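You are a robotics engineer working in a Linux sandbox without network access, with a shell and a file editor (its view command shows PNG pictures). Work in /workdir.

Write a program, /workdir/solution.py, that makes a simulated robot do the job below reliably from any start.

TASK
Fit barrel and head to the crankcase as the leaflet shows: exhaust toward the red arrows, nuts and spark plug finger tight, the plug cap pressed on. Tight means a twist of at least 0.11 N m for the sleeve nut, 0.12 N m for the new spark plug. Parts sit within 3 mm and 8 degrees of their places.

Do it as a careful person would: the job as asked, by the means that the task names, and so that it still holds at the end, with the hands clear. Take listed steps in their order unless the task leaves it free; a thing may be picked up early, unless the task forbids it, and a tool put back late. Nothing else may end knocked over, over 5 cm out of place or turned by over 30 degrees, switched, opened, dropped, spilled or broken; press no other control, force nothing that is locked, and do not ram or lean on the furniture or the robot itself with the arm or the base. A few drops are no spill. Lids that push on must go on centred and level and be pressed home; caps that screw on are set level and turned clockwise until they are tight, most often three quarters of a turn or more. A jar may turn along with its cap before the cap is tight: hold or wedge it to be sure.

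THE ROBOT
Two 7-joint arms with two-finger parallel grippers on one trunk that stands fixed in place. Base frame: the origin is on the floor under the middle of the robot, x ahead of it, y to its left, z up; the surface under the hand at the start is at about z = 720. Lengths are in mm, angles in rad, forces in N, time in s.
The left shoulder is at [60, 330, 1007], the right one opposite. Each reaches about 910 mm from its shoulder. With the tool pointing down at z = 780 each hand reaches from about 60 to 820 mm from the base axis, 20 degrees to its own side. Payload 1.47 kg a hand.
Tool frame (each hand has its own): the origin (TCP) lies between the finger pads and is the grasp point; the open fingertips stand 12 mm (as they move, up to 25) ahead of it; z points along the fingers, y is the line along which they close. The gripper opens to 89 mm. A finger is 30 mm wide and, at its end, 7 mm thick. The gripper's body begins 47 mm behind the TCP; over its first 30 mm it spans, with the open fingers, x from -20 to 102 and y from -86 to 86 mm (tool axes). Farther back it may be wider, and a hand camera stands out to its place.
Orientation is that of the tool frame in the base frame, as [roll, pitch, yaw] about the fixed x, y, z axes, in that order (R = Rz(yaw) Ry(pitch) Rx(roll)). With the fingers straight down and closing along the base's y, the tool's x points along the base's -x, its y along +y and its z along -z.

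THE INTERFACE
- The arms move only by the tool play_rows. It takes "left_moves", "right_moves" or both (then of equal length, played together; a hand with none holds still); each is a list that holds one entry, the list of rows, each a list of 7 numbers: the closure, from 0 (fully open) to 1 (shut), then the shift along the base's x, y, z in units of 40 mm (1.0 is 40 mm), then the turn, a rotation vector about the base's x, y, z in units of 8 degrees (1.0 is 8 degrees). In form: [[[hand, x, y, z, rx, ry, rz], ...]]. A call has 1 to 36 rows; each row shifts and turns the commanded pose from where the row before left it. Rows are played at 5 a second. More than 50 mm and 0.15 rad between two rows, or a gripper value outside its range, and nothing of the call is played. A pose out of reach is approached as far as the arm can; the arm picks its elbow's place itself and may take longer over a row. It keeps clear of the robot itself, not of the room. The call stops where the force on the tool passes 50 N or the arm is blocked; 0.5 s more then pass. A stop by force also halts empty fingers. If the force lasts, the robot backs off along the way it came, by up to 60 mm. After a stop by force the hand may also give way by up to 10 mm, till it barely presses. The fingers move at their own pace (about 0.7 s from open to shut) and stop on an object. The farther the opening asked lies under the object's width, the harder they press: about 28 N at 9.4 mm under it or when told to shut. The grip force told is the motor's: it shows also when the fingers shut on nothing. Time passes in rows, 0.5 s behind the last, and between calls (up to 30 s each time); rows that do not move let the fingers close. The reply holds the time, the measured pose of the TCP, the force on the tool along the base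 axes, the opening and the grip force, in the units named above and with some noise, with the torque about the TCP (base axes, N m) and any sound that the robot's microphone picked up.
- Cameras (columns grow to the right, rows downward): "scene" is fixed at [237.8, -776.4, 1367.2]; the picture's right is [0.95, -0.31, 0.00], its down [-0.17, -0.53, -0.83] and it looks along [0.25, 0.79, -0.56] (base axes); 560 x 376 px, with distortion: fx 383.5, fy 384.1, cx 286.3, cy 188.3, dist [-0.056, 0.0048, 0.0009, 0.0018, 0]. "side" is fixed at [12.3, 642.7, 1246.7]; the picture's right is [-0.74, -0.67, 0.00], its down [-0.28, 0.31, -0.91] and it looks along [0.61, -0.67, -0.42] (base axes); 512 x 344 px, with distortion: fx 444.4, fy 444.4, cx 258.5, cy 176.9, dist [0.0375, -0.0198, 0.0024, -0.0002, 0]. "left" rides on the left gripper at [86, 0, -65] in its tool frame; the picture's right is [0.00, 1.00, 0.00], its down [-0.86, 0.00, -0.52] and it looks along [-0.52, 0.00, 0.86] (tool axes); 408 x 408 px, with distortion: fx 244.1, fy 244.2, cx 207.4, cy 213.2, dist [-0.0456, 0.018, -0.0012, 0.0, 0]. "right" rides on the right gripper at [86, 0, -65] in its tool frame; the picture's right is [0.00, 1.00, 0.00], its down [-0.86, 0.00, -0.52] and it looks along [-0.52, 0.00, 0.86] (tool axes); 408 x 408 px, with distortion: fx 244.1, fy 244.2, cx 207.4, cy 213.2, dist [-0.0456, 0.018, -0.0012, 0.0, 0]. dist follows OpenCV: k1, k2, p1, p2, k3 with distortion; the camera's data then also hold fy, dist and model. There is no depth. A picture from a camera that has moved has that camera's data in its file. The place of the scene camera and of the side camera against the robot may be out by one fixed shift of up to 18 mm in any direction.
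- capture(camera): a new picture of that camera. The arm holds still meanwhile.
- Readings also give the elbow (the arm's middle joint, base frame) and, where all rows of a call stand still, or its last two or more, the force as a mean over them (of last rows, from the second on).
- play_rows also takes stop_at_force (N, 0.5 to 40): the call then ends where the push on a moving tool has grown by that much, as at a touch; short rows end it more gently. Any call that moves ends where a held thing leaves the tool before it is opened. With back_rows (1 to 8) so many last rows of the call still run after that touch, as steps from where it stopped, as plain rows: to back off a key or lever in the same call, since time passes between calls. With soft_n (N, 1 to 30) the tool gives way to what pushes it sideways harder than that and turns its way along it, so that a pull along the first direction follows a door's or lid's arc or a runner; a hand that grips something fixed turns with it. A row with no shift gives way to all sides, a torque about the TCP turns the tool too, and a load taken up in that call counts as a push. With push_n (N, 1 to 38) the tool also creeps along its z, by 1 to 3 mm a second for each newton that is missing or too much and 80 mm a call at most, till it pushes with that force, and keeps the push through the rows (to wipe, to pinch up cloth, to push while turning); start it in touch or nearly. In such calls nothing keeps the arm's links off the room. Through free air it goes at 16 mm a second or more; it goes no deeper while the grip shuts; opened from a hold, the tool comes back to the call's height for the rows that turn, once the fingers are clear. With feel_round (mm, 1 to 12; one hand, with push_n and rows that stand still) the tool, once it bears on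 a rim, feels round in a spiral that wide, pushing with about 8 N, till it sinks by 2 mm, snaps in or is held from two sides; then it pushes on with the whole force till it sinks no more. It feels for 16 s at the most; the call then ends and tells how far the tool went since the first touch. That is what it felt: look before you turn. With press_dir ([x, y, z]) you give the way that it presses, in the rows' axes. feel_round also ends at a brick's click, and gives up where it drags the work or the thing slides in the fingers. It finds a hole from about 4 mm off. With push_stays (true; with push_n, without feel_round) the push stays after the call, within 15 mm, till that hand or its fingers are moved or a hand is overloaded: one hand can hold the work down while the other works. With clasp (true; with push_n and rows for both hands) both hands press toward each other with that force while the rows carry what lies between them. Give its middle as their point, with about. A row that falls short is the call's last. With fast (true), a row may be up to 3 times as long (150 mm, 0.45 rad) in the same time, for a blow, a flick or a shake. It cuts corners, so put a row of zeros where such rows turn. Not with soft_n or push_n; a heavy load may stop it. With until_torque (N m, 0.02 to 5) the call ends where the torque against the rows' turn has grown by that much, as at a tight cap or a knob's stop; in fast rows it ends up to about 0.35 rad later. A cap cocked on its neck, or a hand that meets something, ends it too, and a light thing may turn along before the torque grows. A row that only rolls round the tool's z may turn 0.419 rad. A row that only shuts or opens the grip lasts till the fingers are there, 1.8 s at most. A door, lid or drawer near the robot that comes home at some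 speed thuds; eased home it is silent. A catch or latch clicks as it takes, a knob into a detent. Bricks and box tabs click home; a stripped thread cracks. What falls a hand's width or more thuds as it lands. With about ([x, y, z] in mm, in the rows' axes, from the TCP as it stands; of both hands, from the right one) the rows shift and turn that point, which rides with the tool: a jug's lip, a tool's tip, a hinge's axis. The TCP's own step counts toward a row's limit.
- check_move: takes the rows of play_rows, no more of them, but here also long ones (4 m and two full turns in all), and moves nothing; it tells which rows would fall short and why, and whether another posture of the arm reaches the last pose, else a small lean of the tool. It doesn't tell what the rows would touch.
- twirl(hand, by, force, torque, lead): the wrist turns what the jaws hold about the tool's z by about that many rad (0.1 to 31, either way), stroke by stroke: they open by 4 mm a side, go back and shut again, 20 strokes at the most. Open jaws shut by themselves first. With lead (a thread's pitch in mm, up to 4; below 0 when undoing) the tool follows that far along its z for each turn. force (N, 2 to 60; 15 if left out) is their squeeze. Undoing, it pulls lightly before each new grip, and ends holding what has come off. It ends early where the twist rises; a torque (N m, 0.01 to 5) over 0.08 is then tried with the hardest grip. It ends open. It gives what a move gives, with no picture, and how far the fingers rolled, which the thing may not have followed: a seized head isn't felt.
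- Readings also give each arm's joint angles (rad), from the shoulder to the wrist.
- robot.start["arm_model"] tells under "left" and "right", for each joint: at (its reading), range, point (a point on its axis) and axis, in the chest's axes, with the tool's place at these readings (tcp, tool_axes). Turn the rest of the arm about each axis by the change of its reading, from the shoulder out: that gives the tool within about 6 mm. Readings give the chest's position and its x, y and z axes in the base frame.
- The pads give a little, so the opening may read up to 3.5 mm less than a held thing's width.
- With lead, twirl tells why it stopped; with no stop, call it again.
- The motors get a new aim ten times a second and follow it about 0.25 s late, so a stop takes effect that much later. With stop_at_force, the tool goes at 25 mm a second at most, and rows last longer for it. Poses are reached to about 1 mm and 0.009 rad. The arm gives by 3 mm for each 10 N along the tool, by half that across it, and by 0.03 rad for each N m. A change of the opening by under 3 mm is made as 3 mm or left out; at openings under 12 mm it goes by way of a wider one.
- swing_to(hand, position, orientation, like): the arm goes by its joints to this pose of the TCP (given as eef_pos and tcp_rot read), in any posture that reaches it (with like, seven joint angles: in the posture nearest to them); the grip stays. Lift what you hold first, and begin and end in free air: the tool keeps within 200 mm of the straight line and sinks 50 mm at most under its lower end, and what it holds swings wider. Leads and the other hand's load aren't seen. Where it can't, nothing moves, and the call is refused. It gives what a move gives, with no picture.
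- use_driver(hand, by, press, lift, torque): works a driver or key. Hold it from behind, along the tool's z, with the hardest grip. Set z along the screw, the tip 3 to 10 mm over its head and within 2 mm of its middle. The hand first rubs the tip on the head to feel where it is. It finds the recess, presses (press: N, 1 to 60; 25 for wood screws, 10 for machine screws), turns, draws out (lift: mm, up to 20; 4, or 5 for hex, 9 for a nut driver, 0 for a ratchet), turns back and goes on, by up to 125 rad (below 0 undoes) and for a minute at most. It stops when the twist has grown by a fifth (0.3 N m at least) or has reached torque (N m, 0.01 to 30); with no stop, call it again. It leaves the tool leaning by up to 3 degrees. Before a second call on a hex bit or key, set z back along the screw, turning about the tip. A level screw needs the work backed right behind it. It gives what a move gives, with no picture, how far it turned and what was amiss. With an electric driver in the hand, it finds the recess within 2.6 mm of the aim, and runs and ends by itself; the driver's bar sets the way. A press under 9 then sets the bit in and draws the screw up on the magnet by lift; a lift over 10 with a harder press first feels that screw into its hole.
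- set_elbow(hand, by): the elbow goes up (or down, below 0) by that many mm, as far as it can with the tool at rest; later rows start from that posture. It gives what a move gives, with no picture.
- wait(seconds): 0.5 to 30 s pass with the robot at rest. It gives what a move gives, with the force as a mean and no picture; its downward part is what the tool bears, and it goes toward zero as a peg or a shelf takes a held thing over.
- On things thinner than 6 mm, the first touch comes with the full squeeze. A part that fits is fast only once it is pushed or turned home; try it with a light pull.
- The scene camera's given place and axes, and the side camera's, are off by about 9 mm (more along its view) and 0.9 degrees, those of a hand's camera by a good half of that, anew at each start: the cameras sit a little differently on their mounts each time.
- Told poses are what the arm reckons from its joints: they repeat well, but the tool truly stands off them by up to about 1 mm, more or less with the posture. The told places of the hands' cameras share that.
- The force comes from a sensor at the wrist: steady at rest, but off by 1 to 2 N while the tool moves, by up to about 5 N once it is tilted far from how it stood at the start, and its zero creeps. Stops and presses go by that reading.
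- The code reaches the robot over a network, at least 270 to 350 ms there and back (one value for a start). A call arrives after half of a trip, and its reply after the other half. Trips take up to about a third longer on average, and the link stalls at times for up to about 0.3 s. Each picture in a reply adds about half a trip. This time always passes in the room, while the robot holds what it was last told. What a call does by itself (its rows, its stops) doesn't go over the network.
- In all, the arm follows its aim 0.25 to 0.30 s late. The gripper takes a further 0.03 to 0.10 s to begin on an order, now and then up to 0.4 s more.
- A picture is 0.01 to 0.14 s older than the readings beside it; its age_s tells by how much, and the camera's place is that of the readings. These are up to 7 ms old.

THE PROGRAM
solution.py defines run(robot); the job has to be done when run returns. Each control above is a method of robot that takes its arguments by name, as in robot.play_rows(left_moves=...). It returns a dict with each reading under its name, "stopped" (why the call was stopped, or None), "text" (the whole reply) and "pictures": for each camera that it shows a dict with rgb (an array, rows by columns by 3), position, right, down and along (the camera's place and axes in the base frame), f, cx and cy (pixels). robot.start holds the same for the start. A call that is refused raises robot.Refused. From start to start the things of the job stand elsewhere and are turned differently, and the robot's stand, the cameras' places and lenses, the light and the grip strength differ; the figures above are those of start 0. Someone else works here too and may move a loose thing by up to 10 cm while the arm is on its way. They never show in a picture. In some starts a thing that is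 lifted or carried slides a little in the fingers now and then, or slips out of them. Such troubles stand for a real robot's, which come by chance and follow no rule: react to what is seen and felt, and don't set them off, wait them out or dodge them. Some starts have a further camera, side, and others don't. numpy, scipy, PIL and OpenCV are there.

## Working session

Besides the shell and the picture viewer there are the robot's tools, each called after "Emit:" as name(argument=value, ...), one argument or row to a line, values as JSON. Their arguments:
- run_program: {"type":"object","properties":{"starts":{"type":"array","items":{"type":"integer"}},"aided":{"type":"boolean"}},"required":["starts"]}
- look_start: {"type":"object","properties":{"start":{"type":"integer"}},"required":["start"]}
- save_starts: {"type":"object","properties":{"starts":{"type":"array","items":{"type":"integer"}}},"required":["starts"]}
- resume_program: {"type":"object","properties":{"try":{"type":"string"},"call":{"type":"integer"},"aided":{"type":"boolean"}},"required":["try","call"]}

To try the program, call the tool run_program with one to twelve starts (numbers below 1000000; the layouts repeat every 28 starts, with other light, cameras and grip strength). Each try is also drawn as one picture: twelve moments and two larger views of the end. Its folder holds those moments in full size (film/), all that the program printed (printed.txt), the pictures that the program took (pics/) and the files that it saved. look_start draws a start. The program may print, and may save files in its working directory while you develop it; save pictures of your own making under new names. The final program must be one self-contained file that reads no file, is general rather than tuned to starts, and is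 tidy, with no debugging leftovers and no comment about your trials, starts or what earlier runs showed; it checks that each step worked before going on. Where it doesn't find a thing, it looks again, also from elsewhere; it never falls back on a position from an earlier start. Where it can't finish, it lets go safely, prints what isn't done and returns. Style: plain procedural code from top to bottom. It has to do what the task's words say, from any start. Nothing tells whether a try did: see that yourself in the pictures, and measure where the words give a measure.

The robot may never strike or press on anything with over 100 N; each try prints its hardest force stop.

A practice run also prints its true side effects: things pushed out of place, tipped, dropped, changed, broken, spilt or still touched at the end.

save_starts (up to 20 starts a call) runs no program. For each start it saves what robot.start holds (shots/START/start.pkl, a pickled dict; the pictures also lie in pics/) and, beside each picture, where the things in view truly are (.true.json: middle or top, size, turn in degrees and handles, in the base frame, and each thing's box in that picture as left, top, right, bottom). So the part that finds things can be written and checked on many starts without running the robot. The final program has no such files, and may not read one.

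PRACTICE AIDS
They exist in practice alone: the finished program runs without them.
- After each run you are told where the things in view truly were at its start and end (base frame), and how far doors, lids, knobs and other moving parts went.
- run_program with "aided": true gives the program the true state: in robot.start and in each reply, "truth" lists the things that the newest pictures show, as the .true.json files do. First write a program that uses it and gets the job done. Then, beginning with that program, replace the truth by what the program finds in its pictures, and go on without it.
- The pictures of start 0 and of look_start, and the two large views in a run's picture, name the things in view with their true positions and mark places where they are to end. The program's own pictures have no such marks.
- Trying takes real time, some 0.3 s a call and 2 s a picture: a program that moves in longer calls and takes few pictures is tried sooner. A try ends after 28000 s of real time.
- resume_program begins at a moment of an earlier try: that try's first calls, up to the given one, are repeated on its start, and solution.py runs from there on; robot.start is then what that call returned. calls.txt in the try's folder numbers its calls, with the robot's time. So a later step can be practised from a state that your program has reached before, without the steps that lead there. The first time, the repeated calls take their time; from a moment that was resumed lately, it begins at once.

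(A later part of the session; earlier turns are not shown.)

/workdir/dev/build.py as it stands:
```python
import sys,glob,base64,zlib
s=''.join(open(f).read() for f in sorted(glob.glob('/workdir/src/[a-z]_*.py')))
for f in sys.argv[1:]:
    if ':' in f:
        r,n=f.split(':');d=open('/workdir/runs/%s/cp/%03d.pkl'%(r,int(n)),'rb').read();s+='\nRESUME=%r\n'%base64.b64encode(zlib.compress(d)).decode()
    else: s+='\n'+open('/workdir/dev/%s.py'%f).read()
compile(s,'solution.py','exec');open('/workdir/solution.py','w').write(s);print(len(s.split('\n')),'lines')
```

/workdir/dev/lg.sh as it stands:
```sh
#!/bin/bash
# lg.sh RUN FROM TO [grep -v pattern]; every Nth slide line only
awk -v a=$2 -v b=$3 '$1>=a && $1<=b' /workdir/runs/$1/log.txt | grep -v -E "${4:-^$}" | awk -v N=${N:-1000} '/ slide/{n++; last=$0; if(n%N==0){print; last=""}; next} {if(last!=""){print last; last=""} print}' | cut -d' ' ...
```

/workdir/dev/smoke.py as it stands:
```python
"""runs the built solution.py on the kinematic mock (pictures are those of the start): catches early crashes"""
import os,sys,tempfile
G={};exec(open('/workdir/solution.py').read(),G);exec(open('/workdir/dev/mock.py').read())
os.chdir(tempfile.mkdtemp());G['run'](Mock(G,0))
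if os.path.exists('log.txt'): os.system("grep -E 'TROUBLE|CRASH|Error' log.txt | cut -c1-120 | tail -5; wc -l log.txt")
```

```bash
cd /workdir; cat dev/slips.py; ls runs | cut -d_ -f1 | uniq -c | awk '$1>3' | tr '\n' ' '; for d in runs/0[234]*_start*; do [ -f $d/log.txt ] || continue; awk -v d=$d '/ load /{k=$4" "$5} /RES drop/{f=1} /TROUBLE/&&/(left the tool|slipped out)/{print substr(d,6), k, substr($0,1,70), $NF}' $d/log.txt | head -3; done | cut -c1-150 | awk '!s[$1 $2]++' | tail -50
```

```text
import sys,glob,re
O=['base gasket', 'barrel', 'head gasket', 'head'] + ['washer'] * 4 + ['nut'] * 4 + ['plug', 'cap','-']
for f in sorted(sum([glob.glob('runs/%s_*/log.txt'%r) for r in sys.argv[1:]],[])):
    n=0;prev=''
    for l in open(f):
        if ' DONE ' in l and 'survey' not in l: n+=1
        if 'TROUBLE' in l and ('left the tool' in l or 'slipped' in l): print(f.split('/')[1][4:],l.split()[0],O[n],l.split()[-1],re.search(r'\[.*?\]',prev)[0] if '[' in prev else '')
        if ' . ' in l: prev=l
      6 015       4 016      12 021       8 023      12 025      12 026      12 031      12 035      12 036      12 037      12 040      10 041 026_start30 barrel [493.2 162 275 TROUBLE the left hand did not get where it was sent (stopped i take
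026_start30 head [396 221 373 TROUBLE the left arm did not get where it was sent (stopped (l travel<put_on
026_start53 base gasket 86 142 TROUBLE the left hand did not get where it was sent (stopped in take
026_start53 washer [518.7 328 519 TROUBLE the washer slipped out of the fingers check_grip<take check_grip<take
029_start39 washer [487.9 474 715 TROUBLE the right arm did not get where it was sent (stopped ( travel<put_on
031_start91 nut [719.8 876 1746 TROUBLE the left arm did not get where it was sent (stopped ( travel<lay_down
031_start95 head [550.4 210 343 TROUBLE the left arm did not get where it was sent (stopped (l travel<put_on
031_start98 head gasket 165 273 TROUBLE the head gasket slipped out of the fingers check_grip< check_grip<slide<feel_on<put_on
033_start98  206 356 TROUBLE the left hand did not get where it was sent (stopped i take
033_start98  245 436 TROUBLE the left hand did not get where it was sent (stopped i take
033_start98  322 601 TROUBLE the left hand did not get where it was sent (stopped i take
035_start121 nut [450.4 397 659 TROUBLE the right arm did not get where it was sent (stopped ( travel<put_on
035_start125 base gasket 89 148 TROUBLE the right hand did not get where it was sent (stopped i take
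035_start125 nut [620.5 618 1137 TROUBLE the right hand did not get where it was sent (stopped take
035_start129 nut [616.8 825 1619 TROUBLE the right arm did not get where it was sent (stopped  travel<lay_down
035_start132 head [511.5 174 291 TROUBLE the left arm did not get where it was sent (stopped (l travel<put_on
035_start133 washer [465.7 760 1386 TROUBLE the right hand did not get where it was sent (stopped settle<feel_on<put_on
036_start284 head gasket 144 244 TROUBLE the left hand did not get where it was sent (stopped i travel<put_on
036_start296 head [421.9 196 329 TROUBLE the left arm did not get where it was sent (stopped (l travel<put_on
036_start301 head gasket 137 231 TROUBLE the left arm did not get where it was sent (stopped (l travel<put_on
037_start284 head gasket 240 410 TROUBLE the left hand did not get where it was sent (stopped i travel<put_on
037_start285 barrel [420.4 129 225 TROUBLE the left arm did not get where it was sent (stopped (l travel<travel<put_on
037_start288 barrel [493 220 376 TROUBLE the left arm did not get where it was sent (stopped (l travel<travel<lay_down<recover
040_start566 barrel [358.5 98 165 TROUBLE the left arm did not get where it was sent (stopped (le travel<put_on
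040_start568 washer [464.8 374 578 TROUBLE the right hand did not get where it was sent (stopped  take
040_start578 nut [620.4 505 863 TROUBLE the right hand did not get where it was sent (stopped  travel<lay_down
040_start581 base gasket 92 150 TROUBLE the left hand did not get where it was sent (stopped in take
040_start581 nut [520.8 513 908 TROUBLE the right hand did not get where it was sent (stopped  take
041_start845 barrel [419.5 94 162 TROUBLE the left arm did not get where it was sent (stopped (le travel<put_on
041_start847 base gasket 86 142 TROUBLE the left hand did not get where it was sent (stopped in take
041_start851 barrel [576.3 85 138 TROUBLE the right hand did not get where it was sent (stopped i travel<put_on
041_start857 barrel [545.3 111 187 TROUBLE the left hand did not get where it was sent (stopped i travel<put_on
```

```bash
cd /workdir; for r in 026_start30 031_start95 035_start132 036_start296 036_start284 036_start301 029_start39 035_start133; do echo "$r: $(grep -c DONE runs/$r/log.txt) done; $(grep TROUBLE runs/$r/log.txt | cut -d' ' -f4-9 | uniq -c | tr -s ' ' | tr '\n' ';' | cut -c1-260)"; done; grep -h "RES seen head \|RES failed\|RES ok" runs/037_*/log.txt runs/038*/log.txt runs/039*/log.txt | cut -d' ' -f3- | sed 's/\[.*TRUE \[.*\]//' | sort | uniq -c
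```

```text
026_start30: 8 done;  1 the left hand did not get; 1 the left arm did not get; 7 the washer cannot be fitted in; 1 the washer could not be fitted; 1 no room to lay the washer;
031_start95: 15 done;  1 the left arm did not get; 4 no pose from which to look; 1 the plug is not where it; 1 the cap is not where it; 1 the right hand did not get;
035_start132: 15 done;  1 the left arm did not get; 1 swing_to was refused: it found no;
036_start296: 4 done;  1 the barrel is not where it; 1 the left arm did not get; 8 no way to take the head; 1 no head was found run; 1 the head could not be fitted;
036_start284: 5 done;  1 the left hand did not get;
036_start301: 3 done;  1 the left arm did not get; 9 the head gasket is not where; 1 the head gasket could not be;
029_start39: 0 done;  1 the right arm did not get; 6 no way to take the washer; 1 the washer could not be fitted;
035_start133: 15 done;  7 the washer did not go on; 1 the right hand did not get; 1 the washer does not show in; 3 swing_to was refused: it found no;
      1 RES failed barrel
      2 RES failed head gasket
      1 RES failed washer
      8 RES ok barrel 0
      2 RES ok barrel 1
      1 RES ok barrel 2
     11 RES ok base gasket 1
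      1 RES ok base gasket 2
      7 RES ok head 1
      4 RES ok head 2
      4 RES ok head gasket 1
      4 RES ok head gasket 2
      1 RES ok head gasket 3
     19 RES ok washer 1
      1 RES ok washer 2
      1 RES ok washer 4
      9 RES seen head  0
      1 RES seen head  7
      4 RES seen head  8
      2 RES seen head  9
     12 RES seen head gasket  0
      1 RES seen head gasket  11
      1 RES seen head gasket  12
      1 RES seen head gasket  14
      4 RES seen head gasket  4
      4 RES seen head gasket  9
```

```bash
cd /workdir; python dev/build.py wrap; python dev/smoke.py 2>&1 | tail -2; python dev/m_late.py 2>&1 | tail -3
```

```text
2071 lines
159 log.txt
130: Stopped: the work was not found. Not done: base gasket, barrel, head gasket, head, washer, washer, washer, washer, nut, nut, nut, nut, plug, cap.
the plug did not get tight
ok
ok2
```

Emit:
run_program(
  starts=[1121,1122,1123,1127,1129,1130,1131,1132,1133,1135,1139,1140],
)

```text
start 1121: the program ran to its end; ended at 2074 s after 1107 calls; force stops 0; side effects: none; picture: runs/045_start1121/film.png
truly, at the start (base frame, mm): base gasket middle [463.0, 510.0, 745.0], turned -90.0 degrees; cylinder barrel middle [311.0, 635.0, 773.0], turned 177.0 degrees; head gasket middle [463.0, 625.0, 745.0], turned -90.0 degrees; finned head middle [243.0, 342.0, 751.0], turned 12.0 degrees; washer middle [463.0, 165.0, 743.0], turned -90.0 degrees; washer middle [463.0, 115.0, 743.0], turned -90.0 degrees; washer middle [463.0, 65.0, 743.0], turned -90.0 degrees; washer middle [463.0, 15.0, 743.0], turned -90.0 degrees; sleeve nut middle [246.0, 9.0, 739.0], turned 25.0 degrees; sleeve nut middle [546.0, 304.0, 737.0], turned 2.0 degrees; sleeve nut middle [386.0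, -9.0, 739.0], turned 12.0 degrees; sleeve nut middle [433.0, 169.0, 739.0], turned -2.0 degrees; new spark plug middle [536.0, 71.0, 735.0], turned -8.0 degrees; plug cap middle [297.0, 6.0, 742.0], turned 74.0 degrees; crankcase middle [393.0, 325.0, 835.0], turned -90.0 degrees; leaflet middle [642.0, 515.0, 995.0], turned -90.0 degrees
truly, at the end (base frame, mm): base gasket middle [393.0, 325.0, 829.0], turned -91.0 degrees; cylinder barrel middle [381.0, 325.0, 860.0], turned -91.0 degrees; head gasket middle [393.0, 325.0, 902.0], turned -90.0 degrees; finned head middle [394.0, 325.0, 922.0], turned 90.0 degrees; washer middle [420.0, 352.0, 918.0], turned 117.0 degrees; washer middle [420.0, 297.0, 918.0], turned -74.0 degrees; washer middle [366.0, 352.0, 918.0], turned -76.0 degrees; sleeve nut middle [420.0, 352.0, 936.0], turned 31.0 degrees; sleeve nut middle [366.0, 298.0, 936.0], turned -164.0 degrees; sleeve nut middle [366.0, 352.0, 936.0], turned 26.0 degrees; sleeve nut middle [420.0, 298.0, 936.0], turned -25.0 degrees; new spark plug middle [394.0, 325.0, 962.0], turned 161.0 degrees; plug cap middle [394.0, 325.0, 990.0], turned -169.0 degrees; leaflet middle [642.0, 515.0, 995.0], turned -90.0 degrees; crankcase middle [393.0, 325.0, 835.0], turned -90.0 degrees; clutch cover middle [356.0, -367.0, 740.0], turned -90.0 degrees

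start 1122: the program ran to its end; ended at 1816 s after 962 calls; force stops 0; side effects: none; picture: runs/045_start1122/film.png
truly, at the start (base frame, mm): base gasket middle [563.0, 210.0, 745.0], turned -90.0 degrees; cylinder barrel middle [426.0, 205.0, 773.0], turned -90.0 degrees; head gasket middle [563.0, 325.0, 745.0], turned -90.0 degrees; finned head middle [396.0, 325.0, 751.0], turned -153.0 degrees; washer middle [563.0, -135.0, 743.0], turned -90.0 degrees; washer middle [563.0, -185.0, 743.0], turned -90.0 degrees; washer middle [563.0, -235.0, 743.0], turned -90.0 degrees; washer middle [563.0, -285.0, 743.0], turned -90.0 degrees; sleeve nut middle [466.0, -130.0, 739.0], turned 145.0 degrees; sleeve nut middle [608.0, -11.0, 739.0], turned 50.0 degrees; sleeve nut middle [421.0, -279.0, 739.0], turned -104.0 degrees; sleeve nut middle [460.0, -329.0, 739.0], turned 137.0 degrees; new spark plug middle [390.0, -73.0, 742.0], turned 103.0 degrees; plug cap middle [353.0, -204.0, 742.0], turned -116.0 degrees; crankcase middle [493.0, 25.0, 835.0], turned -90.0 degrees; leaflet middle [742.0, 215.0, 995.0], turned -90.0 degrees
truly, at the end (base frame, mm): base gasket middle [493.0, 25.0, 829.0], turned -90.0 degrees; cylinder barrel middle [480.0, 25.0, 860.0], turned -90.0 degrees; head gasket middle [493.0, 25.0, 902.0], turned -89.0 degrees; finned head middle [493.0, 24.0, 922.0], turned -90.0 degrees; washer middle [520.0, 52.0, 918.0], turned -91.0 degrees; washer middle [465.0, -2.0, 918.0], turned -32.0 degrees; washer middle [467.0, 52.0, 918.0], turned -18.0 degrees; washer middle [520.0, -3.0, 918.0], turned -16.0 degrees; sleeve nut middle [466.0, -2.0, 936.0], turned -127.0 degrees; sleeve nut middle [520.0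, 52.0, 936.0], turned -131.0 degrees; sleeve nut middle [520.0, -2.0, 936.0], turned -134.0 degrees; sleeve nut middle [466.0, 52.0, 936.0], turned 106.0 degrees; new spark plug middle [493.0, 24.0, 962.0], turned 124.0 degrees; plug cap middle [493.0, 24.0, 990.0], turned -115.0 degrees; spark plug middle [641.0, 551.0, 926.0], turned -90.0 degrees; clutch cover middle [456.0, -667.0, 740.0], turned -90.0 degrees

start 1123: the program ran to its end; ended at 2445 s after 1158 calls; force stops 0; side effects: none; picture: runs/045_start1123/film.png
truly, at the start (base frame, mm): base gasket middle [763.0, 160.0, 745.0], turned -90.0 degrees; cylinder barrel middle [626.0, 155.0, 773.0], turned -90.0 degrees; head gasket middle [763.0, 275.0, 745.0], turned -90.0 degrees; finned head middle [659.0, 329.0, 751.0], turned 90.0 degrees; washer middle [763.0, -185.0, 743.0], turned -90.0 degrees; washer middle [763.0, -285.0, 743.0], turned -90.0 degrees; washer middle [763.0, -335.0, 743.0], turned -90.0 degrees; sleeve nut middle [857.0, -29.0, 727.0], turned 7.0 degrees; sleeve nut middle [747.0, -404.0, 739.0], turned -53.0 degrees; sleeve nut middle [654.0, -340.0, 739.0], turned -132.0 degrees; sleeve nut middle [562.0, -235.0, 739.0], turned -6.0 degrees; new spark plug middle [556.0, 8.0, 742.0], turned -123.0 degrees; plug cap middle [634.0, -156.0, 742.0], turned -61.0 degrees
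truly, at the end (base frame, mm): cylinder barrel middle [682.0, -25.0, 860.0], turned -90.0 degrees; head gasket middle [694.0, -25.0, 902.0], turned -89.0 degrees; finned head middle [695.0, -24.0, 922.0], turned 90.0 degrees; washer middle [667.0, 3.0, 918.0], turned -7.0 degrees; washer middle [721.0, -52.0, 918.0], turned -32.0 degrees; sleeve nut middle [721.0, -52.0, 936.0], turned 5.0 degrees; sleeve nut middle [667.0, 2.0, 936.0], turned 124.0 degrees; sleeve nut middle [721.0, 2.0, 936.0], turned 146.0 degrees; sleeve nut middle [667.0, -52.0, 936.0], turned 123.0 degrees; new spark plug middle [695.0, -24.0, 962.0], turned 150.0 degrees; plug cap middle [695.0, -24.0, 990.0], turned -177.0 degrees

start 1127: the program ran to its end; ended at 3263 s after 1525 calls; force stops 0; side effects: te boot on the floor; picture: runs/045_start1127/film.png
truly, at the start (base frame, mm): base gasket middle [763.0, 210.0, 745.0], turned -90.0 degrees; cylinder barrel middle [626.0, 205.0, 773.0], turned -90.0 degrees; head gasket middle [763.0, 325.0, 745.0], turned -90.0 degrees; finned head middle [614.0, 386.0, 751.0], turned -59.0 degrees; washer middle [763.0, -135.0, 743.0], turned -90.0 degrees; washer middle [763.0, -185.0, 743.0], turned -90.0 degrees; washer middle [763.0, -235.0, 743.0], turned -90.0 degrees; washer middle [763.0, -285.0, 743.0], turned -90.0 degrees; sleeve nut middle [671.0, -212.0, 739.0], turned 33.0 degrees; sleeve nut middle [564.0, 96.0, 739.0], turned -58.0 degrees; sleeve nut middle [538.0, -76.0, 739.0], turned -156.0 degrees; sleeve nut middle [584.0, -290.0, 739.0], turned 12.0 degrees; new spark plug middle [730.0, -330.0, 742.0], turned 154.0 degrees; plug cap middle [568.0, -229.0, 742.0], turned 120.0 degrees
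truly, at the end (base frame, mm): base gasket middle [694.0, 25.0, 829.0], turned -90.0 degrees; cylinder barrel middle [681.0, 25.0, 860.0], turned -91.0 degrees; head gasket middle [694.0, 25.0, 902.0], turned -90.0 degrees; finned head middle [694.0, 25.0, 922.0], turned -90.0 degrees; washer middle [721.0, 51.0, 918.0], turned -155.0 degrees; washer middle [667.0, 52.0, 918.0], turned -49.0 degrees; sleeve nut middle [667.0, -2.0, 936.0], turned 24.0 degrees; sleeve nut middle [721.0, 52.0, 936.0], turned -142.0 degrees; sleeve nut middle [667.0, 52.0, 936.0], turned 140.0 degrees; sleeve nut middle [721.0, -2.0, 936.0], turned 139.0 degrees; new spark plug middle [694.0, 25.0, 962.0], turned -125.0 degrees; plug cap middle [997.0, -1019.0, 10.0], turned 139.0 degrees
1521: Stopped: the cap could not be fitted. Not done: cap.

start 1129: the program ran to its end; ended at 1795 s after 963 calls; force stops 0; side effects: none; picture: runs/045_start1129/film.png
truly, at the start (base frame, mm): base gasket middle [563.0, 110.0, 745.0], turned -90.0 degrees; cylinder barrel middle [396.0, 111.0, 773.0], turned 116.0 degrees; head gasket middle [563.0, 225.0, 745.0], turned -90.0 degrees; finned head middle [443.0, 240.0, 751.0], turned -90.0 degrees; washer middle [563.0, -235.0, 743.0], turned -90.0 degrees; washer middle [563.0, -285.0, 743.0], turned -90.0 degrees; washer middle [563.0, -335.0, 743.0], turned -90.0 degrees; washer middle [563.0, -385.0, 743.0], turned -90.0 degrees; sleeve nut middle [381.0, -174.0, 739.0], turned 59.0 degrees; sleeve nut middle [640.0, -74.0, 727.0], turned 15.0 degrees; sleeve nut middle [451.0, -424.0, 739.0], turned -58.0 degrees; sleeve nut middle [382.0, -294.0, 739.0], turned 95.0 degrees; new spark plug middle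 [337.0, -364.0, 742.0], turned 93.0 degrees; plug cap middle [381.0, -231.0, 742.0], turned 43.0 degrees; crankcase middle [493.0, -75.0, 835.0], turned -90.0 degrees; leaflet middle [742.0, 115.0, 995.0], turned -90.0 degrees
truly, at the end (base frame, mm): base gasket middle [493.0, -75.0, 829.0], turned -90.0 degrees; cylinder barrel middle [481.0, -75.0, 860.0], turned -90.0 degrees; head gasket middle [494.0, -75.0, 902.0], turned -89.0 degrees; finned head middle [494.0, -76.0, 922.0], turned -90.0 degrees; washer middle [520.0, -103.0, 918.0], turned 14.0 degrees; washer middle [467.0, -48.0, 918.0], turned -2.0 degrees; washer middle [466.0, -102.0, 918.0], turned -104.0 degrees; washer middle [520.0, -49.0, 918.0], turned -17.0 degrees; sleeve nut middle [520.0, -102.0, 936.0], turned -44.0 degrees; sleeve nut middle [466.0, -48.0, 936.0], turned 173.0 degrees; sleeve nut middle [520.0, -48.0, 936.0], turned 98.0 degrees; sleeve nut middle [466.0, -102.0, 936.0], turned 47.0 degrees; new spark plug middle [494.0, -76.0, 962.0], turned 90.0 degrees; plug cap middle [494.0, -76.0, 990.0], turned -122.0 degrees; old engine middle [686.0, 644.0, 852.0], turned -90.0 degrees; spark plug middle [641.0, 451.0, 926.0], turned -90.0 degrees

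start 1130: the program ran to its end; ended at 1936 s after 996 calls; force stops 0; side effects: none; picture: runs/045_start1130/film.png
truly, at the start (base frame, mm): base gasket middle [663.0, 160.0, 745.0], turned -90.0 degrees; cylinder barrel middle [526.0, 155.0, 773.0], turned -90.0 degrees; head gasket middle [663.0, 275.0, 745.0], turned -90.0 degrees; finned head middle [480.0, 292.0, 751.0], turned 170.0 degrees; washer middle [663.0, -185.0, 743.0], turned -90.0 degrees; washer middle [663.0, -235.0, 743.0], turned -90.0 degrees; washer middle [663.0, -285.0, 743.0], turned -90.0 degrees; washer middle [663.0, -335.0, 743.0], turned -90.0 degrees; sleeve nut middle [734.0, 32.0, 736.0], turned 1.0 degrees; sleeve nut middle [691.0, -28.0, 739.0], turned -18.0 degrees; sleeve nut middle [476.0, -362.0, 739.0], turned -30.0 degrees; sleeve nut middle [523.0, -343.0, 739.0], turned -87.0 degrees; new spark plug middle [449.0, -251.0, 742.0], turned -152.0 degrees; plug cap middle [464.0, -142.0, 742.0], turned -178.0 degrees; crankcase middle [593.0, -25.0, 835.0], turned -90.0 degrees
truly, at the end (base frame, mm): base gasket middle [594.0, -26.0, 829.0], turned -90.0 degrees; cylinder barrel middle [581.0, -26.0, 860.0], turned -90.0 degrees; head gasket middle [594.0, -25.0, 902.0], turned -90.0 degrees; finned head middle [594.0, -25.0, 922.0], turned 90.0 degrees; washer middle [621.0, -53.0, 918.0], turned -20.0 degrees; washer middle [566.0, 1.0, 918.0], turned 8.0 degrees; washer middle [566.0, -52.0, 918.0], turned 8.0 degrees; washer middle [620.0, 1.0, 918.0], turned 13.0 degrees; sleeve nut middle [567.0, 2.0, 936.0], turned 107.0 degrees; sleeve nut middle [621.0, 2.0, 936.0], turned 128.0 degrees; sleeve nut middle [566.0, -52.0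, 936.0], turned 105.0 degrees; sleeve nut middle [620.0, -52.0, 936.0], turned 106.0 degrees; new spark plug middle [594.0, -25.0, 962.0], turned -135.0 degrees; plug cap middle [594.0, -25.0, 990.0], turned -122.0 degrees

start 1131: the program ran to its end; ended at 1781 s after 909 calls; force stops 0; side effects: none; picture: runs/045_start1131/film.png
truly, at the start (base frame, mm): base gasket middle [713.0, 160.0, 745.0], turned -90.0 degrees; cylinder barrel middle [565.0, 153.0, 773.0], turned -108.0 degrees; head gasket middle [713.0, 275.0, 745.0], turned -90.0 degrees; finned head middle [550.0, 327.0, 751.0], turned 121.0 degrees; washer middle [713.0, -185.0, 743.0], turned -90.0 degrees; washer middle [713.0, -235.0, 743.0], turned -90.0 degrees; washer middle [713.0, -285.0, 743.0], turned -90.0 degrees; washer middle [713.0, -335.0, 743.0], turned -90.0 degrees; sleeve nut middle [506.0, -211.0, 739.0], turned -131.0 degrees; sleeve nut middle [716.0, -373.0, 739.0], turned 179.0 degrees; sleeve nut middle [572.0, -147.0, 739.0], turned 3.0 degrees; sleeve nut middle [611.0, -181.0, 739.0], turned -35.0 degrees; new spark plug middle [539.0, -37.0, 744.0], turned -131.0 degrees; plug cap middle [614.0, -351.0, 742.0], turned -140.0 degrees; crankcase middle [643.0, -25.0, 835.0], turned -90.0 degrees; engine board middle [613.0, -25.0, 734.0], turned -90.0 degrees
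truly, at the end (base frame, mm): base gasket middle [643.0, -25.0, 829.0], turned -90.0 degrees; cylinder barrel middle [631.0, -25.0, 860.0], turned -90.0 degrees; head gasket middle [643.0, -25.0, 902.0], turned -89.0 degrees; finned head middle [644.0, -25.0, 922.0], turned 90.0 degrees; washer middle [670.0, -52.0, 918.0], turned -116.0 degrees; washer middle [617.0, 3.0, 918.0], turned -96.0 degrees; washer middle [616.0, -51.0, 918.0], turned -95.0 degrees; washer middle [670.0, 2.0, 918.0], turned -119.0 degrees; sleeve nut middle [617.0, -52.0, 936.0], turned 106.0 degrees; sleeve nut middle [671.0, 2.0, 936.0], turned 130.0 degrees; sleeve nut middle [671.0, -52.0, 936.0], turned -163.0 degrees; sleeve nut middle [617.0, 2.0, 936.0], turned 126.0 degrees; new spark plug middle [644.0, -25.0, 962.0], turned 152.0 degrees; plug cap middle [644.0, -25.0, 990.0], turned 147.0 degrees

start 1132: the program ran to its end; ended at 1962 s after 1017 calls; force stops 0; side effects: none; picture: runs/045_start1132/film.png
truly, at the start (base frame, mm): base gasket middle [563.0, 210.0, 745.0], turned -90.0 degrees; cylinder barrel middle [400.0, 202.0, 773.0], turned 176.0 degrees; head gasket middle [563.0, 325.0, 745.0], turned -90.0 degrees; finned head middle [359.0, 335.0, 751.0], turned -156.0 degrees; washer middle [563.0, -135.0, 743.0], turned -90.0 degrees; washer middle [563.0, -185.0, 743.0], turned -90.0 degrees; washer middle [563.0, -235.0, 743.0], turned -90.0 degrees; washer middle [563.0, -285.0, 743.0], turned -90.0 degrees; sleeve nut middle [381.0, 47.0, 739.0], turned 109.0 degrees; sleeve nut middle [435.0, -258.0, 739.0], turned -88.0 degrees; sleeve nut middle [355.0, -134.0, 739.0], turned 15.0 degrees; sleeve nut middle [382.0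, -302.0, 739.0], turned -63.0 degrees; new spark plug middle [393.0, -247.0, 742.0], turned -146.0 degrees; plug cap middle [598.0, 6.0, 742.0], turned 122.0 degrees; crankcase middle [493.0, 25.0, 835.0], turned -90.0 degrees; leaflet middle [725.0, 219.0, 995.0], turned -89.0 degrees
truly, at the end (base frame, mm): base gasket middle [494.0, 25.0, 829.0], turned -90.0 degrees; cylinder barrel middle [481.0, 25.0, 860.0], turned -90.0 degrees; head gasket middle [493.0, 25.0, 902.0], turned -90.0 degrees; finned head middle [494.0, 25.0, 922.0], turned -90.0 degrees; washer middle [521.0, -2.0, 918.0], turned -80.0 degrees; washer middle [466.0, -1.0, 918.0], turned -97.0 degrees; washer middle [467.0, 52.0, 918.0], turned -76.0 degrees; washer middle [521.0, 52.0, 918.0], turned -89.0 degrees; sleeve nut middle [467.0, -2.0, 936.0], turned -120.0 degrees; sleeve nut middle [521.0, 52.0, 936.0], turned 110.0 degrees; sleeve nut middle [467.0, 52.0, 936.0], turned 107.0 degrees; sleeve nut middle [521.0, -2.0, 936.0], turned -134.0 degrees; new spark plug middle [494.0, 25.0, 962.0], turned -108.0 degrees; plug cap middle [494.0, 25.0, 990.0], turned 139.0 degrees; clutch cover middle [456.0, -667.0, 740.0], turned -90.0 degrees; spark plug middle [641.0, 551.0, 926.0], turned -90.0 degrees

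start 1133: the program ran to its end; ended at 1854 s after 984 calls; force stops 0; side effects: none; picture: runs/045_start1133/film.png
truly, at the start (base frame, mm): base gasket middle [663.0, 110.0, 745.0], turned -90.0 degrees; cylinder barrel middle [537.0, 153.0, 773.0], turned -107.0 degrees; head gasket middle [663.0, 225.0, 745.0], turned -90.0 degrees; finned head middle [469.0, 286.0, 751.0], turned 82.0 degrees; washer middle [663.0, -235.0, 743.0], turned -90.0 degrees; washer middle [663.0, -285.0, 743.0], turned -90.0 degrees; washer middle [663.0, -335.0, 743.0], turned -90.0 degrees; washer middle [663.0, -385.0, 743.0], turned -90.0 degrees; sleeve nut middle [702.0, -282.0, 739.0], turned -91.0 degrees; sleeve nut middle [492.0, -232.0, 739.0], turned 89.0 degrees; sleeve nut middle [434.0, -89.0, 739.0], turned -72.0 degrees; sleeve nut middle [712.0, -174.0, 739.0], turned -77.0 degrees; new spark plug middle [538.0, -428.0, 742.0], turned -175.0 degrees; plug cap middle [586.0, -191.0, 742.0], turned 164.0 degrees; crankcase middle [593.0, -75.0, 835.0], turned -90.0 degrees; engine board middle [563.0, -75.0, 734.0], turned -90.0 degrees
truly, at the end (base frame, mm): cylinder barrel middle [582.0, -75.0, 860.0], turned -90.0 degrees; head gasket middle [594.0, -75.0, 902.0], turned -89.0 degrees; finned head middle [594.0, -75.0, 922.0], turned 91.0 degrees; washer middle [621.0, -48.0, 918.0], turned -44.0 degrees; washer middle [621.0, -102.0, 918.0], turned -74.0 degrees; washer middle [567.0, -48.0, 918.0], turned -30.0 degrees; washer middle [567.0, -101.0, 918.0], turned -77.0 degrees; sleeve nut middle [567.0, -48.0, 936.0], turned 90.0 degrees; sleeve nut middle [567.0, -102.0, 936.0], turned 109.0 degrees; sleeve nut middle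 [621.0, -102.0, 936.0], turned -166.0 degrees; sleeve nut middle [621.0, -48.0, 936.0], turned -146.0 degrees; new spark plug middle [594.0, -75.0, 962.0], turned 120.0 degrees; plug cap middle [594.0, -75.0, 990.0], turned -138.0 degrees

start 1135: the program ran to its end; ended at 3190 s after 1544 calls; force stops 1, the hardest at 50 N; side effects: none; picture: runs/045_start1135/film.png
truly, at the start (base frame, mm): base gasket middle [763.0, 210.0, 745.0], turned -90.0 degrees; cylinder barrel middle [607.0, 237.0, 773.0], turned -32.0 degrees; head gasket middle [763.0, 325.0, 745.0], turned -90.0 degrees; finned head middle [662.0, 390.0, 751.0], turned 88.0 degrees; washer middle [763.0, -185.0, 743.0], turned -90.0 degrees; washer middle [763.0, -235.0, 743.0], turned -90.0 degrees; washer middle [763.0, -285.0, 743.0], turned -90.0 degrees; sleeve nut middle [733.0, -100.0, 739.0], turned -48.0 degrees; sleeve nut middle [823.0, -193.0, 739.0], turned 33.0 degrees; sleeve nut middle [763.0, -357.0, 739.0], turned 56.0 degrees; sleeve nut middle [741.0, -320.0, 739.0], turned 72.0 degrees; new spark plug middle [552.0, 37.0, 742.0], turned 92.0 degrees; plug cap middle [591.0, -136.0, 742.0], turned 53.0 degrees; clutch cover middle [656.0, -667.0, 740.0], turned -90.0 degrees; crankcase middle [693.0, 25.0, 835.0], turned -90.0 degrees; engine board middle [663.0, 25.0, 734.0], turned -90.0 degrees
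truly, at the end (base frame, mm): base gasket middle [694.0, 26.0, 829.0], turned -90.0 degrees; cylinder barrel middle [681.0, 26.0, 860.0], turned -90.0 degrees; head gasket middle [693.0, 25.0, 902.0], turned -90.0 degrees; finned head middle [693.0, 26.0, 922.0], turned 90.0 degrees; washer middle [720.0, -1.0, 918.0], turned -121.0 degrees; washer middle [666.0, 53.0, 918.0], turned -100.0 degrees; washer middle [667.0, -2.0, 918.0], turned -111.0 degrees; washer middle [720.0, 53.0, 918.0], turned -158.0 degrees; sleeve nut middle [720.0, 52.0, 936.0], turned -157.0 degrees; sleeve nut middle [666.0, 52.0, 936.0], turned 144.0 degrees; sleeve nut middle [667.0, -2.0, 936.0], turned 44.0 degrees; sleeve nut middle [721.0, -2.0, 936.0], turned 138.0 degrees; new spark plug middle [693.0, 26.0, 962.0], turned -162.0 degrees; plug cap middle [693.0, 26.0, 990.0], turned 176.0 degrees

start 1139: the program ran to its end; ended at 1728 s after 896 calls; force stops 0; side effects: none; picture: runs/045_start1139/film.png
truly, at the start (base frame, mm): base gasket middle [563.0, 210.0, 745.0], turned -90.0 degrees; cylinder barrel middle [399.0, 214.0, 773.0], turned 63.0 degrees; head gasket middle [563.0, 325.0, 745.0], turned -90.0 degrees; finned head middle [436.0, 382.0, 751.0], turned 171.0 degrees; washer middle [563.0, -135.0, 743.0], turned -90.0 degrees; washer middle [563.0, -185.0, 743.0], turned -90.0 degrees; washer middle [563.0, -235.0, 743.0], turned -90.0 degrees; washer middle [563.0, -285.0, 743.0], turned -90.0 degrees; sleeve nut middle [398.0, -273.0, 739.0], turned 67.0 degrees; sleeve nut middle [459.0, -193.0, 739.0], turned -114.0 degrees; sleeve nut middle [607.0, -106.0, 739.0], turned -89.0 degrees; sleeve nut middle [388.0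, -148.0, 739.0], turned 41.0 degrees; new spark plug middle [361.0, -189.0, 742.0], turned 171.0 degrees; plug cap middle [476.0, -320.0, 742.0], turned -18.0 degrees; leaflet middle [742.0, 215.0, 995.0], turned -90.0 degrees; crankcase middle [493.0, 25.0, 835.0], turned -90.0 degrees
truly, at the end (base frame, mm): base gasket middle [493.0, 25.0, 829.0], turned -90.0 degrees; cylinder barrel middle [480.0, 25.0, 860.0], turned -90.0 degrees; head gasket middle [493.0, 25.0, 902.0], turned -91.0 degrees; finned head middle [493.0, 25.0, 922.0], turned 90.0 degrees; washer middle [520.0, 51.0, 918.0], turned -78.0 degrees; washer middle [466.0, 52.0, 918.0], turned -81.0 degrees; washer middle [466.0, -2.0, 918.0], turned -91.0 degrees; washer middle [520.0, -3.0, 918.0], turned -90.0 degrees; sleeve nut middle [466.0, 52.0, 936.0], turned 110.0 degrees; sleeve nut middle [520.0, 52.0, 936.0], turned -126.0 degrees; sleeve nut middle [520.0, -2.0, 936.0], turned -116.0 degrees; sleeve nut middle [466.0, -2.0, 936.0], turned -117.0 degrees; new spark plug middle [493.0, 25.0, 962.0], turned -104.0 degrees; plug cap middle [493.0, 25.0, 990.0], turned 106.0 degrees

start 1140: the program ran to its end; ended at 1864 s after 1004 calls; force stops 0; side effects: te nut2 on the floor; picture: runs/045_start1140/film.png
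truly, at the start (base frame, mm): base gasket middle [713.0, 110.0, 745.0], turned -90.0 degrees; cylinder barrel middle [576.0, 105.0, 773.0], turned -90.0 degrees; head gasket middle [713.0, 225.0, 745.0], turned -90.0 degrees; finned head middle [511.0, 246.0, 751.0], turned -143.0 degrees; washer middle [713.0, -235.0, 743.0], turned -90.0 degrees; washer middle [713.0, -285.0, 743.0], turned -90.0 degrees; washer middle [713.0, -335.0, 743.0], turned -90.0 degrees; washer middle [713.0, -385.0, 743.0], turned -90.0 degrees; sleeve nut middle [748.0, -165.0, 739.0], turned 79.0 degrees; sleeve nut middle [584.0, -377.0, 739.0], turned 179.0 degrees; sleeve nut middle [485.0, -230.0, 739.0], turned -63.0 degrees; sleeve nut middle [685.0, -462.0, 739.0], turned -113.0 degrees; new spark plug middle [521.0, -305.0, 742.0], turned -6.0 degrees; plug cap middle [614.0, -343.0, 742.0], turned -28.0 degrees; crankcase middle [643.0, -75.0, 835.0], turned -90.0 degrees; engine board middle [613.0, -75.0, 734.0], turned -90.0 degrees
truly, at the end (base frame, mm): base gasket middle [643.0, -75.0, 829.0], turned -90.0 degrees; cylinder barrel middle [631.0, -75.0, 860.0], turned -90.0 degrees; finned head middle [643.0, -76.0, 922.0], turned 90.0 degrees; washer middle [616.0, -48.0, 918.0], turned -97.0 degrees; washer middle [670.0, -48.0, 918.0], turned 52.0 degrees; sleeve nut middle [670.0, -48.0, 936.0], turned -159.0 degrees; sleeve nut middle [670.0, -102.0, 936.0], turned 125.0 degrees; sleeve nut middle [225.0, -632.0, 7.0], turned -155.0 degrees; sleeve nut middle [616.0, -48.0, 936.0], turned 107.0 degrees; new spark plug middle [521.0, -305.0, 742.0], turned -6.0 degrees; plug cap middle [616.0, -341.0, 742.0], turned 59.0 degrees
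1000: Stopped: the nut could not be fitted. Not done: nut, plug, cap.
```

```bash
cd /workdir; for d in runs/045_*; do echo "== $d"; grep -E "TROUBLE|CRASH|HEARD (thud|crack)" $d/log.txt | cut -c1-175 | awk '{k=$4 $5 $6 $7 $8; if (k!=p) print; p=k}' | head -14; done
```

```text
== runs/045_start1121
210 344 TROUBLE the head is not where it was take
436 715 TROUBLE the nut is not where it was examine_rod
769 1421 TROUBLE swing_to was refused: it found no way there; nothing moved travel<put_on
981 1866 HEARD thud
981 1866 TROUBLE the right arm did not get where it was sent (stopped (right hand): the held thing left the tool; the commanded pose is now the measured one) travel<put_on
1024 1948 TROUBLE the cap is not where it was examine_rod
== runs/045_start1122
== runs/045_start1123
572 1054 TROUBLE swing_to was refused: it found no way there; nothing moved travel<put_on
== runs/045_start1127
230 395 TROUBLE the washer does not show in its place run
567 1116 HEARD thud
567 1116 TROUBLE the right arm did not get where it was sent (stopped (right hand): the held thing left the tool; the commanded pose is now the measured one) travel<lay_down
764 1618 TROUBLE swing_to was refused: it found no way there; nothing moved travel<put_on
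1021 2247 HEARD thud
1021 2247 TROUBLE the right arm did not get where it was sent (stopped (right hand): the held thing left the tool; the commanded pose is now the measured one) travel<put_on
1095 2392 TROUBLE swing_to was refused: it found no way there; nothing moved travel<put_on
1214 2723 HEARD thud
1214 2723 TROUBLE the right arm did not get where it was sent (stopped (right hand): the held thing left the tool; the commanded pose is now the measured one) travel<put_on
1215 2724 HEARD thud, thud
1252 2788 TROUBLE no cap was found run
1521 3259 TROUBLE the cap could not be fitted run
== runs/045_start1129
767 1462 TROUBLE swing_to was refused: it found no way there; nothing moved travel<look_at<examine_rod
== runs/045_start1130
381 652 TROUBLE the nut slipped out of the fingers check_grip<slide<lay_down
503 906 TROUBLE swing_to was refused: it found no way there; nothing moved travel<put_on
== runs/045_start1131
366 584 TROUBLE swing_to was refused: it found no way there; nothing moved travel<put_on
== runs/045_start1132
354 570 TROUBLE the nut is not where it was take
== runs/045_start1133
498 859 TROUBLE swing_to was refused: it found no way there; nothing moved travel<put_on
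== runs/045_start1135
130 227 TROUBLE the barrel did not slide down put_on
225 406 TROUBLE the head gasket is not where it was take
361 616 TROUBLE the washer is not where it was take
741 1398 HEARD thud
741 1398 TROUBLE the right arm did not get where it was sent (stopped (right hand): the held thing left the tool; the commanded pose is now the measured one) travel<put_on
797 1499 TROUBLE the nut is not where it was take
863 1617 HEARD thud
863 1617 TROUBLE the right arm did not get where it was sent (stopped (right hand): the held thing left the tool; the commanded pose is now the measured one) travel<put_on
1124 2221 TROUBLE swing_to was refused: it found no way there; nothing moved travel<put_on
1304 2706 TROUBLE the left hand did not get where it was sent (stopped in row 3 (left hand): the held thing left the tool; the commanded pose is now the measured one) take
1469 3077 TROUBLE swing_to was refused: it found no way there; nothing moved travel<put_on
== runs/045_start1139
== runs/045_start1140
412 672 TROUBLE swing_to was refused: it found no way there; nothing moved travel<put_on
712 1328 HEARD thud
712 1328 TROUBLE the left arm did not get where it was sent (stopped (left hand): the held thing left the tool; the commanded pose is now the measured one) travel<put_on
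747 1386 TROUBLE no nut was found run
1000 1857 TROUBLE the nut could not be fitted run
```

```bash
cd /workdir; export W=170; dev/lg.sh 045_start1127 559 568 'look|fit'; echo; dev/lg.sh 045_start1127 1013 1022 'look|fit';echo; dev/lg.sh 045_start1127 1206 1215 'look|fit'; echo; dev/lg.sh 045_start1140 703 713 'look|fit'; echo; dev/lg.sh 045_start1121 973 982 'look|fit'; echo;  dev/lg.sh 045_start1135 735 742 'look|fit'; echo;  dev/lg.sh 045_start1135 857 864 'look|fit'; grep -n "^71[0-3]" runs/045_start1140/calls.txt | cut -c1-400
```

```text
560 r [672.9 -214.1 778.6] [0.4 -0.4 0.3] -0.01 w25.7/0 settle<take 
562 r [673.2 -214.1 761] [0.5 -0.7 0.4] -0.01 w25.7/0 slide<take 
563 r [673.2 -214.1 761] [0.4 -0.7 0.4] -0.02 w15.8/28 jaws<take 
564 r [672.2 -214.3 785] [0.7 -0.6 -0.3] 0.00 w15.8/28 take 
565 r [672.2 -214.1 792.5] [0.5 -0.6 -0.2] -0.01 w15.8/28 travel<lay_down 
566 r [677.9 -194 1039.3] [0.4 -0.5 -0.5] -0.01 w15.8/28 travel<lay_down 
567 r [662.8 -116.1 1042.3] [0.3 0.1 -0.7] 0.02 w1.3/0 travel<lay_down stopped : the held thing left the tool
567 HEARD thud
567 TROUBLE the right arm did not get where it was sent (stopped (right hand): the held thing left the tool; the commanded pose is now the measured one) travel<lay_down
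568 r [663.2 -118 1044.1] [0.4 -0.7 0.2] 0.00 w1.3/0 get_clear<recover 

1014 r [708.2 -319.5 778.7] [0.3 -0.3 0.1] 0.03 w24.8/0 settle<take 
1016 r [708 -319 760.4] [0.4 -0.4 0.2] 0.06 w24.8/0 slide<take 
1017 r [708 -319 760.6] [0.4 -0.4 0.2] 0.03 w11.2/28 jaws<take 
1018 r [708.5 -320 785.1] [0.2 -0.3 -0.7] 0.04 w11.2/28 take 
1019 load plug [730.1 -330.6 766.9] tilt 90 by [-0.6 0 -0.1] [0.1 0.1 0] 0.52 0.58
1020 r [708.6 -319.8 792.9] [0.4 -0.4 -0.6] 0.04 w10.9/27 travel<put_on 
1021 r [704.3 -194.2 983.6] [1.7 0.3 7] -0.03 w0.0/22 travel<put_on stopped : the held thing left the tool
1021 HEARD thud
1021 TROUBLE the right arm did not get where it was sent (stopped (right hand): the held thing left the tool; the commanded pose is now the measured one) travel<put_on
1022 r [701.5 -196.7 973.1] [0.5 -0.2 -0.1] 0.02 w0.0/23 get_clear<recover 

1206 r [562.1 -215.3 779.4] [0.7 -0.9 -0.1] 0.00 w34.3/0 settle<take 
1208 r [562.6 -215.3 761.5] [0.8 -1 -0.1] 0.00 w34.3/0 slide<take 
1209 r [562.6 -215.3 761.4] [0.7 -1.1 -0.1] -0.01 w19.5/28 jaws<take 
1210 r [561.4 -214.8 785] [0.8 -0.9 -0.5] 0.00 w19.5/28 take 
1211 load cap [570.6 -228.4 765.5] tilt 90 by [0.3 -0.4 0] [0.1 0.1 -0.1] 0.69 0.79
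1212 r [561.1 -214.9 792.7] [0.7 -1.1 -0.7] 0.01 w19.5/28 travel<put_on 
1213 r [477.2 -198.4 1071.3] [0.6 -0.7 -0.5] 0.01 w19.5/27 travel<put_on 
1214 r [605.9 -28.2 1070.3] [1 -0.6 -0.8] 0.02 w6.9/0 travel<put_on stopped : the held thing left the tool
1214 HEARD thud
1214 TROUBLE the right arm did not get where it was sent (stopped (right hand): the held thing left the tool; the commanded pose is now the measured one) travel<put_on
1215 r [606.1 -29.6 1071.9] [0.7 -0.8 -0.2] 0.03 w6.9/0 get_clear<recover 
1215 HEARD thud, thud

703 l [469.6 -237.8 784.5] [-2.9 1.3 -0.4] -0.25 w30.0/0 travel<take 
705 l [469.1 -238.3 779] [-2.8 1.1 -0.3] -0.24 w30.0/0 settle<take 
707 l [469.6 -238.3 760.6] [-2.8 1.3 -0.4] -0.23 w30.0/0 slide<take 
708 l [469.6 -238.4 760.9] [-2.7 1.3 -0.4] -0.23 w16.1/24 jaws<take 
709 l [468.3 -238.2 785.1] [-2.8 1.5 -0.9] -0.28 w16.1/24 take 
710 load nut [483 -230.7 763.2] tilt 90 by [-0.1 0.1 0] [0.1 -0.1 0] 0.68 0.85
711 l [468.4 -238.2 793.7] [-2.6 1.1 -0.7] -0.21 w16.1/24 travel<put_on 
712 l [421.2 -237.7 863.9] [-4.4 1.5 -6.7] -0.37 w1.9/0 travel<put_on stopped : the held thing left the tool
712 HEARD thud
712 TROUBLE the left arm did not get where it was sent (stopped (left hand): the held thing left the tool; the commanded pose is now the measured one) travel<put_on
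713 l [424.4 -250.6 935.9] [-2.8 1.3 -0.8] -0.24 w1.9/0 get_clear<recover 

973 r [288.4 17 761.1] [0.9 -0.5 -0.5] 0.02 w33.6/0 slide<take 
974 r [288.4 17.1 761] [1 -0.7 -0.4] 0.01 w19.5/28 jaws<take 
975 r [288.2 16.6 785.4] [0.9 -0.6 -0.2] 0.02 w19.5/28 take 
976 load cap [300.1 5.2 766.4] tilt 90 by [0.1 -0.1 0] [0 0.1 0] 0.75 0.82
977 r [288.3 16 793.3] [0.9 -0.3 -0.6] 0.00 w19.5/28 travel<put_on 
978 TROUBLE swing_to was refused: it found no way there; nothing moved travel<put_on
978 TROUBLE swing_to was refused: it found no way there; nothing moved travel<put_on
978 r [273.1 33.4 853.7] [0.8 -0.6 -0.6] 0.01 w19.5/28 travel<put_on 
979 r [255.4 40.9 916.7] [1 -0.6 -0.8] 0.00 w19.5/28 travel<put_on 
980 r [217.6 20.7 1039.4] [0.8 -0.5 -1.1] 0.02 w19.5/28 travel<put_on 
981 r [331.4 92.5 1106.9] [1.2 -0.3 -0.2] 0.03 w7.2/0 travel<put_on stopped : the held thing left the tool
981 HEARD thud
981 TROUBLE the right arm did not get where it was sent (stopped (right hand): the held thing left the tool; the commanded pose is now the measured one) travel<put_on
982 r [331.3 92.5 1106.9] [1.1 -0.5 -0.3] 0.03 w7.2/0 get_clear<recover 

736 r [608.4 -327.1 761.6] [0.3 0.7 0.3] 0.01 w30.0/0 slide<take 
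737 r [608.4 -327.1 761.7] [0.3 0.6 0.3] -0.02 w16.1/28 jaws<take 
738 r [607.4 -326.8 785.7] [0.2 1 -0.3] -0.04 w16.1/28 take 
739 load nut [621.7 -321.5 763] tilt 90 by [0 0.1 0] [0.1 -0.2 0.1] 0.71 0.85
740 r [607.5 -327 793.6] [0.1 0.6 -0.3] 0.00 w16.1/28 travel<put_on 
741 r [701.4 -229.6 1049.9] [-0.3 0.8 1.4] 0.01 w1.7/0 travel<put_on stopped : the held thing left the tool
741 HEARD thud
741 TROUBLE the right arm did not get where it was sent (stopped (right hand): the held thing left the tool; the commanded pose is now the measured one) travel<put_on
742 r [701.4 -231.7 1046.6] [0.2 0.6 -0.1] -0.01 w1.7/0 get_clear<recover 

858 r [529 -286.1 761.3] [-0.2 0.3 0.1] 0.01 w30.0/0 slide<take 
859 r [528.9 -286.2 761.3] [-0.2 0.3 0] 0.01 w16.1/28 jaws<take 
860 r [528.7 -286.3 784.5] [-0.4 0.5 -0.4] -0.01 w16.1/28 take 
861 load nut [541.8 -275.2 762.1] tilt 90 by [-0.1 0 0] [0.1 -0.1 0] 0.71 0.85
862 r [528 -285.8 792.6] [-0.3 0.7 -0.2] -0.03 w16.1/28 travel<put_on 
863 r [537.6 -297.2 925.8] [0 0.4 1.6] 0.03 w1.9/0 travel<put_on stopped : the held thing left the tool
863 HEARD thud
863 TROUBLE the right arm did not get where it was sent (stopped (right hand): the held thing left the tool; the commanded pose is now the measured one) travel<put_on
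864 r [536.8 -295.2 920.9] [-0.4 0.5 -0.1] -0.01 w1.9/0 get_clear<recover 
710:710 1325.0 s capture
711:711 1326.4 s play_rows
712:712 1328.0 s swing_to
713:713 1329.4 s play_rows
```

```bash
cd /workdir; export W=190; grep -n "passed\|50 N\|force on the tool" runs/045_start1135/log.txt | cut -c1-220 | head -5; dev/lg.sh 045_start1135 96 160 'look |fit |settle' | cut -c1-140
```

```text
200:165 292 . l [692 53.8 904.1] [1.9 0.5 -3.4] 0.06 w26.9/28 slide<put_on  row 4 : the force on the tool passed its limit at 50 N (the readings are from after the stop)
101 l [690.1 54.3 917.9] [0.6 0 -4.8] 0.04 w26.9/28 slide<put_on  row 5 : FORCE
102 load barrel [692.3 23.4 913.8] tilt 1 by [0.3 0.1 -0.5] [-0.4 -0.5 0.1] 0.54 0.62
103 l [690.3 54.3 918.3] [0.3 -1.1 -9.2] 0.07 w26.9/28 put_on 
106 l [690.6 54.5 918.1] [-4.4 1.2 4.5] -0.02 w26.9/28 slide<put_on 
107 load barrel [692.7 23.7 914.1] tilt 0 by [-0.1 0.2 -0.2] [0 -0.3 0.1] 0.58 0.60
108 l [691.2 54.7 918] [-3.2 1.8 1.6] -0.08 w26.9/28 put_on 
111 l [691.4 54.8 917.6] [-12 5.5 19.7] -0.18 w26.9/28 slide<put_on 
112 load barrel [692.9 23.9 914] tilt 0 by [-0.3 0 0.1] [0.1 0.5 0.1] 0.58 0.61
113 l [691.5 54.7 917.6] [-8.3 4.8 16.8] -0.29 w26.9/28 put_on 
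129 l [693.6 54.6 903.6] [-12.5 6.3 29] -0.21 w26.9/28 slide<put_on 
130 load barrel [694.3 23.7 907.9] tilt 1 by [-0.6 0 7.5] [0.4 0.6 0.2] 0.23 0.52
130 TROUBLE the barrel did not slide down put_on
131 l [693.7 54.6 903.6] [-12.1 6.2 28.9] -0.23 w26.9/28 get_clear<recover 
132 l [691.9 54.3 912.7] [2.2 -1.3 -8.2] -0.01 w26.9/28 get_clear<recover  row 12 : FORCE
133 l [692.1 54.5 915.5] [0.9 -0.6 -6.7] 0.03 w26.9/28 get_clear<recover  row 3 : FORCE
134 l [692.1 55.4 1020.8] [0.2 -0.1 -7.3] 0.01 w26.9/28 get_clear<recover 
135 load barrel [693.7 24.9 1023.5] tilt 1 by [0.7 0.4 -1.2] [0.3 -1.2 0.1] 0.61 0.69
136 l [690.4 55.2 1022.1] [0.4 -0.1 -6.2] 0.00 w26.9/28 travel<put_on 
137 load barrel [691.4 24.2 1024.2] tilt 0 by [-0.5 -0.5 -0.8] [-0.3 0.3 0] 0.58 0.68
143 l [690.6 56.9 1010.2] [1.2 0.8 1.1] 0.04 w26.9/28 slide<feel_on 
144 l [690.9 49.7 994.8] [0 -0.9 -3.1] -0.04 w26.9/28 feel_on<put_on  row 2 : it sank and bears again, or is held from two sides
146 l [690.7 50.1 992.2] [0.7 1.9 -0.3] -0.04 w26.9/28 slide<put_on 
147 load barrel [691.7 19.1 992.2] tilt 4 by [-0.1 0 0.1] [-0.3 0 0.1] 0.69 0.69
148 l [691.4 51.6 986.3] [3.9 2.4 -7.2] 0.13 w26.9/28 put_on 
```

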